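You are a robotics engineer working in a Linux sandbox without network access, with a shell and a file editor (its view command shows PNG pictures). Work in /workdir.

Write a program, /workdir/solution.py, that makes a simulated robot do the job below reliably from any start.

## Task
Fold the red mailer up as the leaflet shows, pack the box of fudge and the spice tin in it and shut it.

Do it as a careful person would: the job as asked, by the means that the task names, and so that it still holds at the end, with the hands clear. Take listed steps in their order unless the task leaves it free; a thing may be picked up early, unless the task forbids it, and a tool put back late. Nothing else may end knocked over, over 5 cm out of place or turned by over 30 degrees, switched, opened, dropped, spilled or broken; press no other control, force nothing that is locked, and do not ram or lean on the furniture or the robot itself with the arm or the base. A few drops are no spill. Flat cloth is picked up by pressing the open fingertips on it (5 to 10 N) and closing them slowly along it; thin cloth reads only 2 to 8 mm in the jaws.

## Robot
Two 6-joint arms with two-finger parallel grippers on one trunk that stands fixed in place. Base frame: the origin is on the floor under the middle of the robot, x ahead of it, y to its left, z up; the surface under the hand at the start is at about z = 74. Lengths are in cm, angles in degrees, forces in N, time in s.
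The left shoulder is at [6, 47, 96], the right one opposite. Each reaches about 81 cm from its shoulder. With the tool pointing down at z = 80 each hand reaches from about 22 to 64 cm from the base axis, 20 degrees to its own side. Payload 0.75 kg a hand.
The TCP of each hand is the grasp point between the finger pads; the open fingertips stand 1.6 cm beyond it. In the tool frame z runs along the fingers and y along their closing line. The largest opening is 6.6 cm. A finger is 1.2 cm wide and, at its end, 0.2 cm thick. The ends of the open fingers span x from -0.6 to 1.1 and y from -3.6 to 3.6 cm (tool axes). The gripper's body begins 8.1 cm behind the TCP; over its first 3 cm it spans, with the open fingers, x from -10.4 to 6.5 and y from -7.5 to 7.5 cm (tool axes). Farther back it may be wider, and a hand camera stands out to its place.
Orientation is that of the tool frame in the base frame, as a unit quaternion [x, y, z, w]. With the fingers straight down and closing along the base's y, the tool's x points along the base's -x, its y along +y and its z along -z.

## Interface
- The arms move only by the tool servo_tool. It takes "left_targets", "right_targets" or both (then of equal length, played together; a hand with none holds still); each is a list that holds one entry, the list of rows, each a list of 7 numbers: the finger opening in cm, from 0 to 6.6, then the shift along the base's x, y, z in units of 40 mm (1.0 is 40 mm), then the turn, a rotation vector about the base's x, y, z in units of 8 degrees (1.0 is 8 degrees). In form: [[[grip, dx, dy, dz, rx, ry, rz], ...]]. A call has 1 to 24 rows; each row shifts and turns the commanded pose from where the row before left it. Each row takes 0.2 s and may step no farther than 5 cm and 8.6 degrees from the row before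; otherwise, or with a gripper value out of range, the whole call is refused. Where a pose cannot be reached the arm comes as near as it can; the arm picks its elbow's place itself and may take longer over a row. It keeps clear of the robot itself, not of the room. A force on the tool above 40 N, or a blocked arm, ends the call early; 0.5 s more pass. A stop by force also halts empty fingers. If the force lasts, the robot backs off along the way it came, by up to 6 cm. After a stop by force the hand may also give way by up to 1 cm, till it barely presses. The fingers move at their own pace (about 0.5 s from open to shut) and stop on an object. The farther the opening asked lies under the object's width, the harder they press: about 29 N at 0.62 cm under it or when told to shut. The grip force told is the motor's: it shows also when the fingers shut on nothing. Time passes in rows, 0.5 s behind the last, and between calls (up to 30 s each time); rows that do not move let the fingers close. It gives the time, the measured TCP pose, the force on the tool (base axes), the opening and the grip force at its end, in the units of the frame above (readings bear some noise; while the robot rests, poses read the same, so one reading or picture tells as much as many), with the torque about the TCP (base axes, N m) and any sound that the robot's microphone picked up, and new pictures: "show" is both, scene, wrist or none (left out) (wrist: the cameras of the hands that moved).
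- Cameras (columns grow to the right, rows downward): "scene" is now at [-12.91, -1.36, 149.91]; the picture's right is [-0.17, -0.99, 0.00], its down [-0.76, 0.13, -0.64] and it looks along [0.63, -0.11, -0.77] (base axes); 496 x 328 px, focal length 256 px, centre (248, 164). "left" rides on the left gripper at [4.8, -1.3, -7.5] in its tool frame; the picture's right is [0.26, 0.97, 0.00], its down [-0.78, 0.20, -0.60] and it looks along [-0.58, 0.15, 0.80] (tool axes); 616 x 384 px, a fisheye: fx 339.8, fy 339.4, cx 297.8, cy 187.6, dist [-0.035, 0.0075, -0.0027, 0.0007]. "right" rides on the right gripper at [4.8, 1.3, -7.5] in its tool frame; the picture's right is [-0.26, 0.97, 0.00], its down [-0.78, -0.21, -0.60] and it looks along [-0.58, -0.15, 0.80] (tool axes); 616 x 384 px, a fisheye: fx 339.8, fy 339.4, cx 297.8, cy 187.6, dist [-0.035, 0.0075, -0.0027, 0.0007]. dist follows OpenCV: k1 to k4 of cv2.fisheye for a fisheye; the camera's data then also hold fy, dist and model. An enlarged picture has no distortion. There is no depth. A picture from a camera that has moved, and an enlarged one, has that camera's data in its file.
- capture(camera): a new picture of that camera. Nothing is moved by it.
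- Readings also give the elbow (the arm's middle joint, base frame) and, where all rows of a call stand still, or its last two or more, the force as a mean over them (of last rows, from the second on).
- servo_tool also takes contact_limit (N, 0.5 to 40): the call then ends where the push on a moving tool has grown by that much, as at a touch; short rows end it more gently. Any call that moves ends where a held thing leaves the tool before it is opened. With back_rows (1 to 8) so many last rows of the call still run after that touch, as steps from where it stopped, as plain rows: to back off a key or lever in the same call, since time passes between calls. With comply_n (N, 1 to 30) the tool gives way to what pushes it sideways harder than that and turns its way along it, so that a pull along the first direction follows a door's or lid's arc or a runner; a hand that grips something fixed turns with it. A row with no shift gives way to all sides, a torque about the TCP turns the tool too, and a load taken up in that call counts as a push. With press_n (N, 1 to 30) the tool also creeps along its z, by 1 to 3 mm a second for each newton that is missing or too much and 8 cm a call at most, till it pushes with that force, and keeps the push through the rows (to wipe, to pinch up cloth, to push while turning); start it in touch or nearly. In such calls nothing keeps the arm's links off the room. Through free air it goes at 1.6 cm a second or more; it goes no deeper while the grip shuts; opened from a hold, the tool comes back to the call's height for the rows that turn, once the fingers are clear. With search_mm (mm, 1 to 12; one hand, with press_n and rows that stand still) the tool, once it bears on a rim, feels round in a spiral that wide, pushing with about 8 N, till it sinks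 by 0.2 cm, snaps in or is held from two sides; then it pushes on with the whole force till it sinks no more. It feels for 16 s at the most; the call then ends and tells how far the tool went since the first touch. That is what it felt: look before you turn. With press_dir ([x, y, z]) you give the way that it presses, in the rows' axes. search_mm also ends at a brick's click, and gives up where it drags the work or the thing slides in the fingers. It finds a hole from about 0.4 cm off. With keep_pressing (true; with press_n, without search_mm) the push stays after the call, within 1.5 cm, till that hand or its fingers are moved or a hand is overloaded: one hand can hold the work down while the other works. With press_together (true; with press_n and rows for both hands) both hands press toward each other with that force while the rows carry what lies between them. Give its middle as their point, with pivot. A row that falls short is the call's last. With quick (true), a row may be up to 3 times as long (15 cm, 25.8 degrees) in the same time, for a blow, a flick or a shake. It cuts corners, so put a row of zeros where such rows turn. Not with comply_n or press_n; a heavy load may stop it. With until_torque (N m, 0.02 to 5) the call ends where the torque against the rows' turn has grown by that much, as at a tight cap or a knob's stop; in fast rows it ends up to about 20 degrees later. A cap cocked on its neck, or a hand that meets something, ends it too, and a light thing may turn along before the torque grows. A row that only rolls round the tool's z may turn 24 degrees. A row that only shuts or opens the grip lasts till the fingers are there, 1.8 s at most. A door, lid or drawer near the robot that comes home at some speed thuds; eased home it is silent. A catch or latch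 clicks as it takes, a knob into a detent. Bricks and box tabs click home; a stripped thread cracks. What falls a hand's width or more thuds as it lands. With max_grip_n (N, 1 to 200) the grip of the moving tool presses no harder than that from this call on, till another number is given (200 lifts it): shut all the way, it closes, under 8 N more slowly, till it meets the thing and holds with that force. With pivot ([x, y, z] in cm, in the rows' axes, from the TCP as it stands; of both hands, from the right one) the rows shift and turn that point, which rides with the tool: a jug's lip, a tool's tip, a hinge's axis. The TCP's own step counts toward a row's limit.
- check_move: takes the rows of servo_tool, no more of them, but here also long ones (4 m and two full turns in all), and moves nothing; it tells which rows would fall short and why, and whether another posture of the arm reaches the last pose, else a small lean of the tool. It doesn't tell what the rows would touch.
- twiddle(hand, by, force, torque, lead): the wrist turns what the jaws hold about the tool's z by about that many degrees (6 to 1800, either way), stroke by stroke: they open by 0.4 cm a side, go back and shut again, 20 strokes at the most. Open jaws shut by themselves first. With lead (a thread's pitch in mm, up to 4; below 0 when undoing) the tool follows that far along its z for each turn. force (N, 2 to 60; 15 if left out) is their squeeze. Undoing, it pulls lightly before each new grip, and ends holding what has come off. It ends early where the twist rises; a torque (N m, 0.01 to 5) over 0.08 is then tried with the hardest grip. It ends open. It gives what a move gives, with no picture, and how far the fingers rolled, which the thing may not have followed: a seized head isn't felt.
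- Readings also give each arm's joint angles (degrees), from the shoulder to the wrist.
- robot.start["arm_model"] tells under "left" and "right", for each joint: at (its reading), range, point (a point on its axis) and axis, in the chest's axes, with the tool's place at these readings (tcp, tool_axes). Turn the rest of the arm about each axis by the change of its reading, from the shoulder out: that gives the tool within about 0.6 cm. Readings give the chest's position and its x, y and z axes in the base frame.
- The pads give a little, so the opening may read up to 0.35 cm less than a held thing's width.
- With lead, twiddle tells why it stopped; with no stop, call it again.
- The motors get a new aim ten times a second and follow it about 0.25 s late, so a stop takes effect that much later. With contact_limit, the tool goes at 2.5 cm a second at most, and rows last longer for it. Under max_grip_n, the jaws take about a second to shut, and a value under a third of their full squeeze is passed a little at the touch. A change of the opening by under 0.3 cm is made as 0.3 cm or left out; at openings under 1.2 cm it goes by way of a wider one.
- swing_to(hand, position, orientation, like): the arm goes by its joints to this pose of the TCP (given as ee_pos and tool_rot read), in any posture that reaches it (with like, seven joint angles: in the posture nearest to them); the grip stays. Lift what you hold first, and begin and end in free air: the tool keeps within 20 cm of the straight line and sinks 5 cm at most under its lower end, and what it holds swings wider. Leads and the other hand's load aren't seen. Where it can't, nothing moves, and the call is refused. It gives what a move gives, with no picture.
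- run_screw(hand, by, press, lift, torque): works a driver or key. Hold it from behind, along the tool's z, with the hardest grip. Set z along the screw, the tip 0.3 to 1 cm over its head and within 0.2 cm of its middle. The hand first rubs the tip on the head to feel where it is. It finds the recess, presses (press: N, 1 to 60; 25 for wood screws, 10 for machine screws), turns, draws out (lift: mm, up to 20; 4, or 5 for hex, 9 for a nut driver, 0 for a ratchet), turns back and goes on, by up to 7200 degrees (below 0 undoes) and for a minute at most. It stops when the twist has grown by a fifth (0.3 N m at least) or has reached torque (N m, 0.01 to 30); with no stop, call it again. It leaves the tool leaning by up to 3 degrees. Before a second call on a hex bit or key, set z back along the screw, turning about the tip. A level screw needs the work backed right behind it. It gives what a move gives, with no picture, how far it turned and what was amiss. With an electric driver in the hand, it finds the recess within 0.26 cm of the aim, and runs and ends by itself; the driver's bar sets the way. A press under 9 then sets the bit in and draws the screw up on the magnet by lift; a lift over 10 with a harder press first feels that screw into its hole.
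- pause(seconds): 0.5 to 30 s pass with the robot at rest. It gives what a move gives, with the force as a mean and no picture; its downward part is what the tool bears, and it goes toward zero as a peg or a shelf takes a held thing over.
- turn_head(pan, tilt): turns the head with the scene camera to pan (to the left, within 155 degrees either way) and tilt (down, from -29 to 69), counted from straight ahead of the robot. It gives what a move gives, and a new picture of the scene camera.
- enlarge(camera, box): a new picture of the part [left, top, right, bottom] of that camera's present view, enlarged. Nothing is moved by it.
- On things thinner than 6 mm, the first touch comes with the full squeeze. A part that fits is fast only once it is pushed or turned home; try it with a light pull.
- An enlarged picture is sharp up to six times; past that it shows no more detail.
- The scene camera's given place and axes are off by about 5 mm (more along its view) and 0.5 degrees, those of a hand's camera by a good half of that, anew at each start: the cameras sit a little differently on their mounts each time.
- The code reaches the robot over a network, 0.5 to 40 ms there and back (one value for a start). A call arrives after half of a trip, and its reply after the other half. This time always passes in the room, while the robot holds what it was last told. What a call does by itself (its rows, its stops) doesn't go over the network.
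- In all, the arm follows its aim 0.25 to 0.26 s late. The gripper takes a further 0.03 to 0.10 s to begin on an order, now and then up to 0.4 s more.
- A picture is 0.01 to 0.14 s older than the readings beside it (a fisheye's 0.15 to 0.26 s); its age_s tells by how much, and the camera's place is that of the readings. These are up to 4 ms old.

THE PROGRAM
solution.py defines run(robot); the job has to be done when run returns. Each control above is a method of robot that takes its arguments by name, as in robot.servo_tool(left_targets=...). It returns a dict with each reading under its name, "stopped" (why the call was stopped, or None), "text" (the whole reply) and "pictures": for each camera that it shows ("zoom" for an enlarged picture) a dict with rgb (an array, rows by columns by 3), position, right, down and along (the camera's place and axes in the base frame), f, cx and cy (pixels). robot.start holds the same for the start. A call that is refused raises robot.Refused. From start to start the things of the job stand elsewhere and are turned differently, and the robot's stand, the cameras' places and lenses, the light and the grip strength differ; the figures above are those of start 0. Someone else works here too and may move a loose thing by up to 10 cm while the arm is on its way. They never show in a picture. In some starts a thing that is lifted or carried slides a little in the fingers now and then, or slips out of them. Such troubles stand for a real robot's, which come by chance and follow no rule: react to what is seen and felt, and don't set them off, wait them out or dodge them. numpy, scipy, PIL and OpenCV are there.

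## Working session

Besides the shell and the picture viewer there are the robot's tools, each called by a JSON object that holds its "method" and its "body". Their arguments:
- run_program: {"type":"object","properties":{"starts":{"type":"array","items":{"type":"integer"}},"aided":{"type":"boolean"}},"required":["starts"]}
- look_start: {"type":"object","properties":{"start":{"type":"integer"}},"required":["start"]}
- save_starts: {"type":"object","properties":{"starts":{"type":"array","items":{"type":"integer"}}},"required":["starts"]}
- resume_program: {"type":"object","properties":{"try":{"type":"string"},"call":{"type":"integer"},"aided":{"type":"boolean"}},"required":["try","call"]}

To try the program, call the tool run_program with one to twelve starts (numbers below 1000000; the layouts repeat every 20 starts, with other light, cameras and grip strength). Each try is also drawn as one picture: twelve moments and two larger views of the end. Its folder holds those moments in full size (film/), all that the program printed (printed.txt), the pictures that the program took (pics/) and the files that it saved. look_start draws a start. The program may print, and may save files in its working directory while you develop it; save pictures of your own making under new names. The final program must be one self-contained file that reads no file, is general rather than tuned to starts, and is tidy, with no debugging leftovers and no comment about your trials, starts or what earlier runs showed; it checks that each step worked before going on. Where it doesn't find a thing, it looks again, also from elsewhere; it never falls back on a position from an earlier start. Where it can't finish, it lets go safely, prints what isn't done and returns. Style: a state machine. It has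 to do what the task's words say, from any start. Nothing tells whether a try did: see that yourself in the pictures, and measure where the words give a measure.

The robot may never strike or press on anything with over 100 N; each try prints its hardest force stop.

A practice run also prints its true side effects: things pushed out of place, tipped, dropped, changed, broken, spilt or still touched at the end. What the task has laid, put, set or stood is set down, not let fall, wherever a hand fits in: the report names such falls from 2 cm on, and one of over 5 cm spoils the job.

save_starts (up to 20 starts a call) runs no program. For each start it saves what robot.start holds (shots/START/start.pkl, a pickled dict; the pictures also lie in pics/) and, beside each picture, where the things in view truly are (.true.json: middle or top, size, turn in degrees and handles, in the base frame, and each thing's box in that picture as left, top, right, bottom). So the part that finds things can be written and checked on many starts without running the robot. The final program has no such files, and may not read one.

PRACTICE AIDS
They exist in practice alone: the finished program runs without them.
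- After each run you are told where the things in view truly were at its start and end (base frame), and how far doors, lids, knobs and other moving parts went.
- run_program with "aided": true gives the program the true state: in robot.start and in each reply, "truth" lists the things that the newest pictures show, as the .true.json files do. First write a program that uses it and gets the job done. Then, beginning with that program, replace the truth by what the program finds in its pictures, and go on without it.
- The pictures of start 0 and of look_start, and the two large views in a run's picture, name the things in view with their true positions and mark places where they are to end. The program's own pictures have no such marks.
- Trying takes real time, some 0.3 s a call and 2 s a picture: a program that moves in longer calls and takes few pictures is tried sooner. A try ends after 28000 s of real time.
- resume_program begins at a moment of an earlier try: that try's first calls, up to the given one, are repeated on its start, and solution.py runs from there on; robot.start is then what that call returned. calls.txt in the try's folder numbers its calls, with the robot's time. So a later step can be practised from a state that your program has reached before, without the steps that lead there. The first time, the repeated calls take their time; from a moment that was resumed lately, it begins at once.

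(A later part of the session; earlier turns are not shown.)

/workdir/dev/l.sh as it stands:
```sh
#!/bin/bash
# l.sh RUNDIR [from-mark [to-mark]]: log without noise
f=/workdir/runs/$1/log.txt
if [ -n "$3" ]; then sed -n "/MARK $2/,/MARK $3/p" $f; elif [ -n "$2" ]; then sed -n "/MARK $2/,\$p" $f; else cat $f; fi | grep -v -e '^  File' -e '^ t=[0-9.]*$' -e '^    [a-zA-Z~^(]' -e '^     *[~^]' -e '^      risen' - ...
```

```bash
cd /workdir && W=260 dev/l.sh 045_start20 left_side left_side | head -42; echo ...; W=260 dev/l.sh 045_start38 right_side right_side | head -18
```

```text
#### MARK left_side t 425.7 call 273 wall 919 cpu 8 (36.1 3.5 -96.1)
ears pinched t=443.0 | l (44.12 11.38 2.86) F(6 -5 0) g0.20 | r (42.14 -5.66 2.92) F(6 5 -1) g0.20 || M=(35.7, 4.1, 74.2, -96, 0) | back ear L 90.5 | back ear R 90.0
back wall t=446.5 | l (41.96 11.59 3.51) F(4 -3 -2) g0.20 | r (39.94 -5.37 3.43) F(3 5 -0) g0.20 || M=(35.4, 4.1, 74.2, -95, 0) | back 36.1 | back ear L 89.6
   look  35.73 3.57 -95.5 moved -0.36 0.09 0.6 n=[219]  ERR 0.33 -0.53 -0.5 back 37/36.1
carried t=448.3 | l (40.40 12.58 3.45) F(2 -3 -2) g0.20 | r (39.92 -4.43 3.40) F(1 4 -0) g0.20 || M=(34.6, 4.6, 74.2, -90, 0)
   look  34.94 4.03 -90.2 moved -0.06 0.03 -0.2 n=[200]  ERR 0.34 -0.47 -0.2 back 36/36.0 || M=(34.6, 4.5, 74.2, -90, 0)
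ears pinched t=458.7 | l (41.04 12.56 4.02) F(6 -4 1) g0.20 | r (40.07 -4.57 3.56) F(1 1 0) g0.20 || M=(34.7, 4.4, 74.2, -90, 1) | back 35.1 | back ear L 90.4
astride t=474.1 | l (41.23 12.70 4.35) F(2 -1 -3) g0.20 | r (36.61 -3.65 0.45) F(-4 -4 21) g2.96 || M=(34.9, 4.6, 74.4, -90, 2) | back 35.9 | back ear L 89.2 | outer R 1.7
back wall t=478.6 | l (37.63 12.94 3.03) F(6 1 -2) g0.20 | r (36.63 -3.40 0.44) F(-2 -1 20) g3.03 || M=(34.5, 4.8, 74.2, -87, 0) | back 88.2 | back ear L 88.3 | outer R 0.2
   look  34.88 4.18 -87.8 moved -0.06 0.14 2.4 n=[202]  ERR 0.38 -0.62 -0.8 back 88/88.2
clamped t=487.1 | l (37.14 12.51 3.09) F(1 -1 -3) g0.20 | r (36.59 -4.45 0.41) F(-5 -4 22) g0.20 || M=(34.2, 4.2, 74.2, -86, 0) | back ear L 86.2 | back ear R 91.2 | front ear R 93.4
   look l 34.52 3.70 -86.4 moved -0.36 -0.47 1.4 n=[249, 43] (-0.08 -0.02 -0.07) ERR 0.32 -0.60 -0.4  || M=(34.2, 4.3, 74.2, -86, 0)
lifted t=509.8 | l (32.47 21.57 5.34) F(-4 8 3) g4.76 || M=(34.1, 4.2, 74.1, -85, 0) | inner L 33.4 | top L 12.8
   look l 34.43 3.62 -85.2 moved -0.09 -0.09 1.2 n=[254, 39] (-0.08 0.01 0.12) ERR 0.33 -0.58 -0.2 inner L 12/12.0 || M=(34.1, 4.2, 74.2, -85, 0) | inner L 12.0 | top L -0.6
lifted t=523.7 | l (32.36 21.07 4.24) F(1 3 -1) g4.69 | r (36.72 -4.49 0.39) F(-4 -5 21) g0.20 || M=(34.1, 4.2, 74.1, -85, 0) | inner L 32.9 | outer L 3.3 | top L 12.1
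raised t=532.1 | l (33.39 8.91 9.40) F(-2 5 4) g6.60 || M=(34.2, 4.2, 74.1, -85, 0) | back ear L 93.1 | inner L 18.3 | outer L 90.5 | top L 8.0
top folded t=542.2 | l (33.76 7.29 7.33) F(1 -1 12) g6.49 | back ear L 99.6 | front ear L 94.9 | inner L 66.1 | top L 67.0
side raised t=545.8 | l (32.96 14.15 16.12) F(-0 0 -1) g6.60 || M=(34.2, 4.2, 74.2, -85, 0) | back 87.6 | inner L 36.6 | top L 35.9
down t=558.6 | l (33.48 10.59 1.05) F(-1 5 3) g4.05 || M=(34.2, 4.2, 74.1, -85, 0) | back ear L 96.2 | front ear L 92.4 | inner L 89.8 | top L 60.4
rolled t=567.0 | l (32.97 11.51 0.45) F(4 -13 -4) g2.92 | r (36.66 -3.94 0.42) F(-2 4 16) g0.20 || M=(34, 4.7, 74.2, -84, 0) | back ear L 91.9 | front ear L 89.6 | inner L 123.6 | top L 34.7
squeezed t=571.2 | l (32.74 11.55 1.36) F(3 -3 -5) g2.92 | r (36.65 -3.81 0.41) F(-2 2 21) g0.20 || M=(33.8, 4.7, 74.7, -83, 4) | front 77.9 | inner L 125.3 | outer R 3.6 | top L 33.7
dragged t=573.4 | l (32.74 11.58 0.43) F(-0 -0 19) g2.92 || M=(33.8, 4.8, 74.1, -83, 0) | inner L 124.3 | outer R 0.8
squeezed t=577.4 | l (32.57 11.55 1.62) F(4 -4 -7) g2.89 || M=(33.7, 4.8, 74.9, -83, 5) | back ear R 92.0 | inner L 125.7 | outer R 4.6
dragged t=579.7 | l (32.48 11.99 0.44) F(-7 10 29) g2.04 || M=(33.7, 4.8, 74.1, -83, 0) | back ear L 90.8 | back ear R 91.2 | inner L 121.5 | outer R 0.8 | top L 46.9
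squeezed t=584.5 | l (32.40 12.45 1.58) F(2 1 -5) g0.99 || M=(33.8, 4.7, 74.7, -83, 4) | back ear L 89.9 | back ear R 91.9 | front 79.2 | outer R 3.6 | top L 57.6
dragged t=587.0 | l (32.40 12.49 0.51) F(-8 10 35) g0.92 || M=(33.7, 4.7, 74.1, -83, 0) | back ear R 91.2 | inner L 120.2 | outer R 0.8 | top L 59.4
squeezed t=592.4 | l (32.27 12.40 1.78) F(3 -4 -1) g1.16 || M=(33.8, 4.8, 74.7, -83, 4) | back ear R 92.0 | front 80.1 | outer R 3.9 | top L 58.0
dragged t=594.6 | l (32.24 12.54 0.63) F(-1 0 15) g0.92 || M=(33.8, 4.8, 74.1, -83, 0) | back ear R 91.2 | inner L 119.2 | outer R 0.8 | top L 60.4
squeezed t=598.6 | l (31.93 12.45 1.73) F(3 -5 -1) g1.16 || M=(33.8, 4.9, 74.6, -84, 3) | outer R 3.1 | top L 58.5
dragged t=601.4 | l (31.99 12.56 0.51) F(-3 5 24) g0.99 || M=(33.8, 4.9, 74.1, -83, 0) | outer R 0.8 | top L 60.9
Trouble at 'fold the back wall and the left wall': the tabs of the left wall did not click.
   at left_side > seat_wall
trouble t=601.4
   look  34.55 3.56 -87.8 moved 0.12 -0.06 -2.5 n=[332]  ERR 0.35 -0.54 -0.8 back 43/?, back ear L 88/89.9, front ear L 93/87.3, outer L 48/51.2, top L 61/34, inner L 46/75.2 || M=(34.2, 4.1, 74.2, -87, 0) | back ear R 89.0 | front ear L 87.3 | front ear R 92.
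#### MARK left_side t 622.5 call 379 wall 1433 cpu 10 (34.5 3.6 -87.8)
#### MARK left_side t 670.8 call 407 wall 1549 cpu 11 (32.8 3.9 -77.7)
Trouble at 'fold the back wall and the left wall': the hands would meet.
   at left_side > bring > withdraw > rise > follow > check
Traceback (most recent call last):
<run_path>.Trouble: the hands would meet

During handling of the above exception, another exception occurred:
...
#### MARK right_side t 689.9 call 408 wall 1523 cpu 11 (35.4 4.0 -79.9)
      >> stopped in row 1 (left hand): the force on the tool passed its limit at 40 N (the readings are from after the stop); the commanded pose is now the measured one
clamped t=706.1 | l (33.66 11.94 0.29) F(-2 -1 4) g0.82 | r (30.88 -21.85 19.96) F(-1 -1 -0) g2.39 || M=(35.5, 3.9, 74.2, -80, 0) | back 88.4 | front 87.9
   look r 35.64 3.72 -80.1 moved 0.20 -0.31 -0.1 n=[197, 40] (0.08 -0.02 -0.02) ERR 0.14 -0.18 -0.1  || M=(35.5, 3.9, 74.1, -80, 0)
slipped t=731.4 | l (33.74 12.27 0.31) F(-0 2 0) g1.09 | r (37.91 -13.38 4.06) F(-1 -1 -2) g4.60 || M=(35.5, 4.2, 74.1, -80, 0)
   look r 35.65 3.94 -80.3 moved 0.01 0.22 -0.2 n=[198, 41] (-0.00 -0.07 0.14) ERR 0.15 -0.26 -0.3 inner R -0/-0.3
lifted t=748.8 | l (33.79 12.41 0.27) F(-1 6 4) g1.20 | r (38.29 -13.61 5.16) F(-2 -9 4) g4.70 || M=(35.5, 4.5, 74.1, -80, 0) | inner R 31.1 | top R 13.8
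   look r 35.72 4.00 -79.8 moved 0.06 0.05 0.5 n=[198, 39] (0.14 -0.00 0.05) ERR 0.12 -0.20 0.2 inner R 9/10.4 || M=(35.6, 4.2, 74.1, -80, 0) | inner R 10.4 | top R -0.7
lifted t=763.1 | l (33.71 12.20 0.31) F(-1 3 2) g1.15 | r (38.41 -13.95 4.06) F(1 -4 -1) g4.64 || M=(35.5, 4.3, 74.1, -80, 0) | inner R 30.0 | top R 12.1
raised t=771.4 | r (36.21 -1.26 9.40) F(-2 -5 1) g6.57 || M=(35.5, 4.2, 74.1, -80, 0) | inner R 89.0 | outer R 52.8 | top R 13.6
top folded t=781.4 | r (35.95 0.63 7.92) F(-4 -1 15) g6.51 || M=(35.6, 4.2, 74.1, -80, 0) | back ear R 117.4 | front 88.6 | front ear R 122.0 | inner R 107.3 | outer R 64.6 | top R 10.0
side raised t=785.1 | r (37.07 -6.40 15.85) F(-1 -1 -3) g6.57 || M=(35.5, 4.1, 74.1, -80, 0) | inner R 62.8 | top R 1.5
down t=798.6 | r (37.34 -2.88 2.71) F(-6 -12 20) g4.51 || M=(35.7, 4.3, 74.1, -79, 0) | back ear R 95.0 | front ear R 102.7 | inner R 68.2 | outer R 81.0 | top R -3.4
Trouble at 'fold the right wall': something is in the way of the right fingertips.
   at right_side > roll_side > touch
trouble t=803.8 | outer R 81.8
   mismatch (0.14)
   look  34.68 7.44 -79.6 moved -1.04 3.44 0.2 n=[206]  ERR 0.08 -0.06 -0.6 back ear R 93/?, front ear R 93/?, outer R 44/43.5, top R 20/1.4, inner R -2/61.9 || M=(34.6, 7.5, 74.1, -79, 0) | inner R 61.9 | outer R 43.5 | top R 1.4
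```

```bash
cd /workdir && grep -n -B3 -A2 "stopped in row 1 (left hand): the force" runs/045_start38/log.txt | cut -c1-260 | head -12; grep -n "^4[0-1][0-9]\b" runs/045_start38/calls.txt | sed -n 9,20p | cut -c1-200; for s in 20 38; do W=200 dev/l.sh 045_start$s front_wall front_ears | grep -e slipped -e lifted -e creased; done; grep -h -A14 "^   look r.*" runs/045_start33/log.txt | head -16 | cut -c1-100
```

```text
215-   look  35.44 4.03 -79.9 moved -0.12 0.22 -0.3 n=[238] mis=0.01  ERR 0.04 -0.07 0.1 lid -2/?, back 89/? || M=(35.4, 4.1, 74.1, -80.0, 0) | back ear R 91.7 | front ear R 95.4 | inner L 99.2 | outer R 0.0
216-#### MARK right_side t 689.9 call 408 wall 1523 cpu 11 (35.4 4.0 -79.9)
217-   [servo_tool t=706.1 rows=10] l tips=[33.66 11.94 74.29] F=[-2.3 -0.9  4.3] g=0.82 
218:      >> stopped in row 1 (left hand): the force on the tool passed its limit at 40 N (the readings are from after the stop); the commanded pose is now the measured one
219-clamped t=706.1 | l (33.66 11.94 0.29) e(0.00 0.00 0.00) F(-2 -1 4) g0.82 | r (30.88 -21.85 19.96) e(-0.11 -0.23 0.04) F(-1 -1 -0) g2.39 || M=(35.5, 3.9, 74.2, -80.0, 0) | back 88.4 | front 87.9
220-   look r 35.64 3.72 -80.1 moved 0.20 -0.31 -0.1 n=[197, 40] mis=0.00 (0.08 -0.02 -0.02) ERR 0.14 -0.18 -0.1  || M=(35.5, 3.9, 74.1, -80.0, 0)
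408:408 689.9 s pause
409:409 695.0 s servo_tool
410:410 699.5 s servo_tool
411:411 701.0 s servo_tool
412:412 702.1 s servo_tool
413:413 703.6 s servo_tool
414:414 705.3 s servo_tool
415:415 706.1 s servo_tool
416:416 711.0 s servo_tool
417:417 715.8 s servo_tool
418:418 717.1 s servo_tool
419:419 718.3 s servo_tool
slipped t=166.4 | l (42.86 4.98 0.46) F(-0 6 24) g0.00 | r (34.51 0.72 4.74) F(0 -0 -2) g6.56 || M=(38.5, 7.1, 74.1, -69, 0) | front 7.0
lifted t=185.7 | l (43.06 5.07 0.44) F(-0 6 25) g0.00 | r (34.51 1.78 5.03) F(-6 -3 2) g6.60 || M=(38.9, 7.4, 74.1, -70, 0) | front 53.9
lifted t=207.4 | r (34.14 1.83 4.44) F(-4 -5 -2) g6.60 || M=(38.3, 7.4, 74.2, -70, 1) | front 52.7
creased t=242.3 | l (41.03 11.49 0.47) F(-3 6 25) g0.00 | r (41.58 4.32 3.86) F(-5 -4 6) g6.60 || M=(38.6, 7.3, 74.1, -69, 0) | front 144.4 | front ear L -22.1 | front ear R -22.1
lifted t=256.8 | l (37.64 5.88 0.48) F(-2 6 26) g0.00 | r (30.49 -0.83 5.30) F(-6 -8 2) g6.59 || M=(33.2, 6.2, 74.1, -51, 0) | front 46.2
lifted t=284.6 | r (30.80 -0.52 4.22) F(-3 -3 -4) g6.59 || M=(33.2, 6, 74.2, -51, 0) | front 50.9
creased t=319.4 | l (33.71 11.00 0.45) F(-4 5 25) g0.00 | r (37.38 4.60 3.75) F(-5 -6 7) g6.59 || M=(33.6, 6.1, 74.1, -49, 0) | front 146.1 | front ear L -26.7 | front ear R -26.7
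   look r 32.53 8.85 -50.6 moved 0.20 -0.27 -0.0 n=[178, 67] mis=0.00 (-0.05 0.04 0.04) ERR -0.47 0.
      risen -0.03 ahead 0.80 F (-9 -10 6)
      risen -0.06 ahead 0.85 F (-6 -5 2)
      risen -0.09 ahead 0.90 F (-11 -12 3)
      risen -0.09 ahead 0.90 F (-7 -5 2)
      risen -0.02 ahead 0.90 F (-10 -10 0)
      risen 0.02 ahead 0.91 F (-7 -4 1)
      risen 0.61 ahead 1.88 F (-1 -2 -0)
slipped t=168.9 | l (37.11 9.22 0.41) e(0.44 0.24 -0.03) F(-4 8 28) g0.00 | r (29.63 1.67 1.37) e(0.
   look r 33.24 9.18 -50.1 moved 0.71 0.33 0.5 n=[188, 65] mis=0.00 (-0.10 -0.10 -0.28) ERR -0.56 0.
      risen 0.02 ahead 1.36 F (-4 -6 3)
      risen 0.03 ahead 1.92 F (-4 -4 3)
slipped t=177.5 | r (30.10 2.42 0.83) e(0.00 0.00 0.00) F(-4 -4 3) g6.60
   look r 33.24 9.15 -50.1 moved 0.00 -0.03 -0.0 n=[182, 65] mis=0.00 (0.04 0.07 0.04) ERR -0.56 0.2
      risen -0.05 ahead 0.46 F (-13 -19 13)
      risen -0.05 ahead 0.51 F (-11 -14 10)
```

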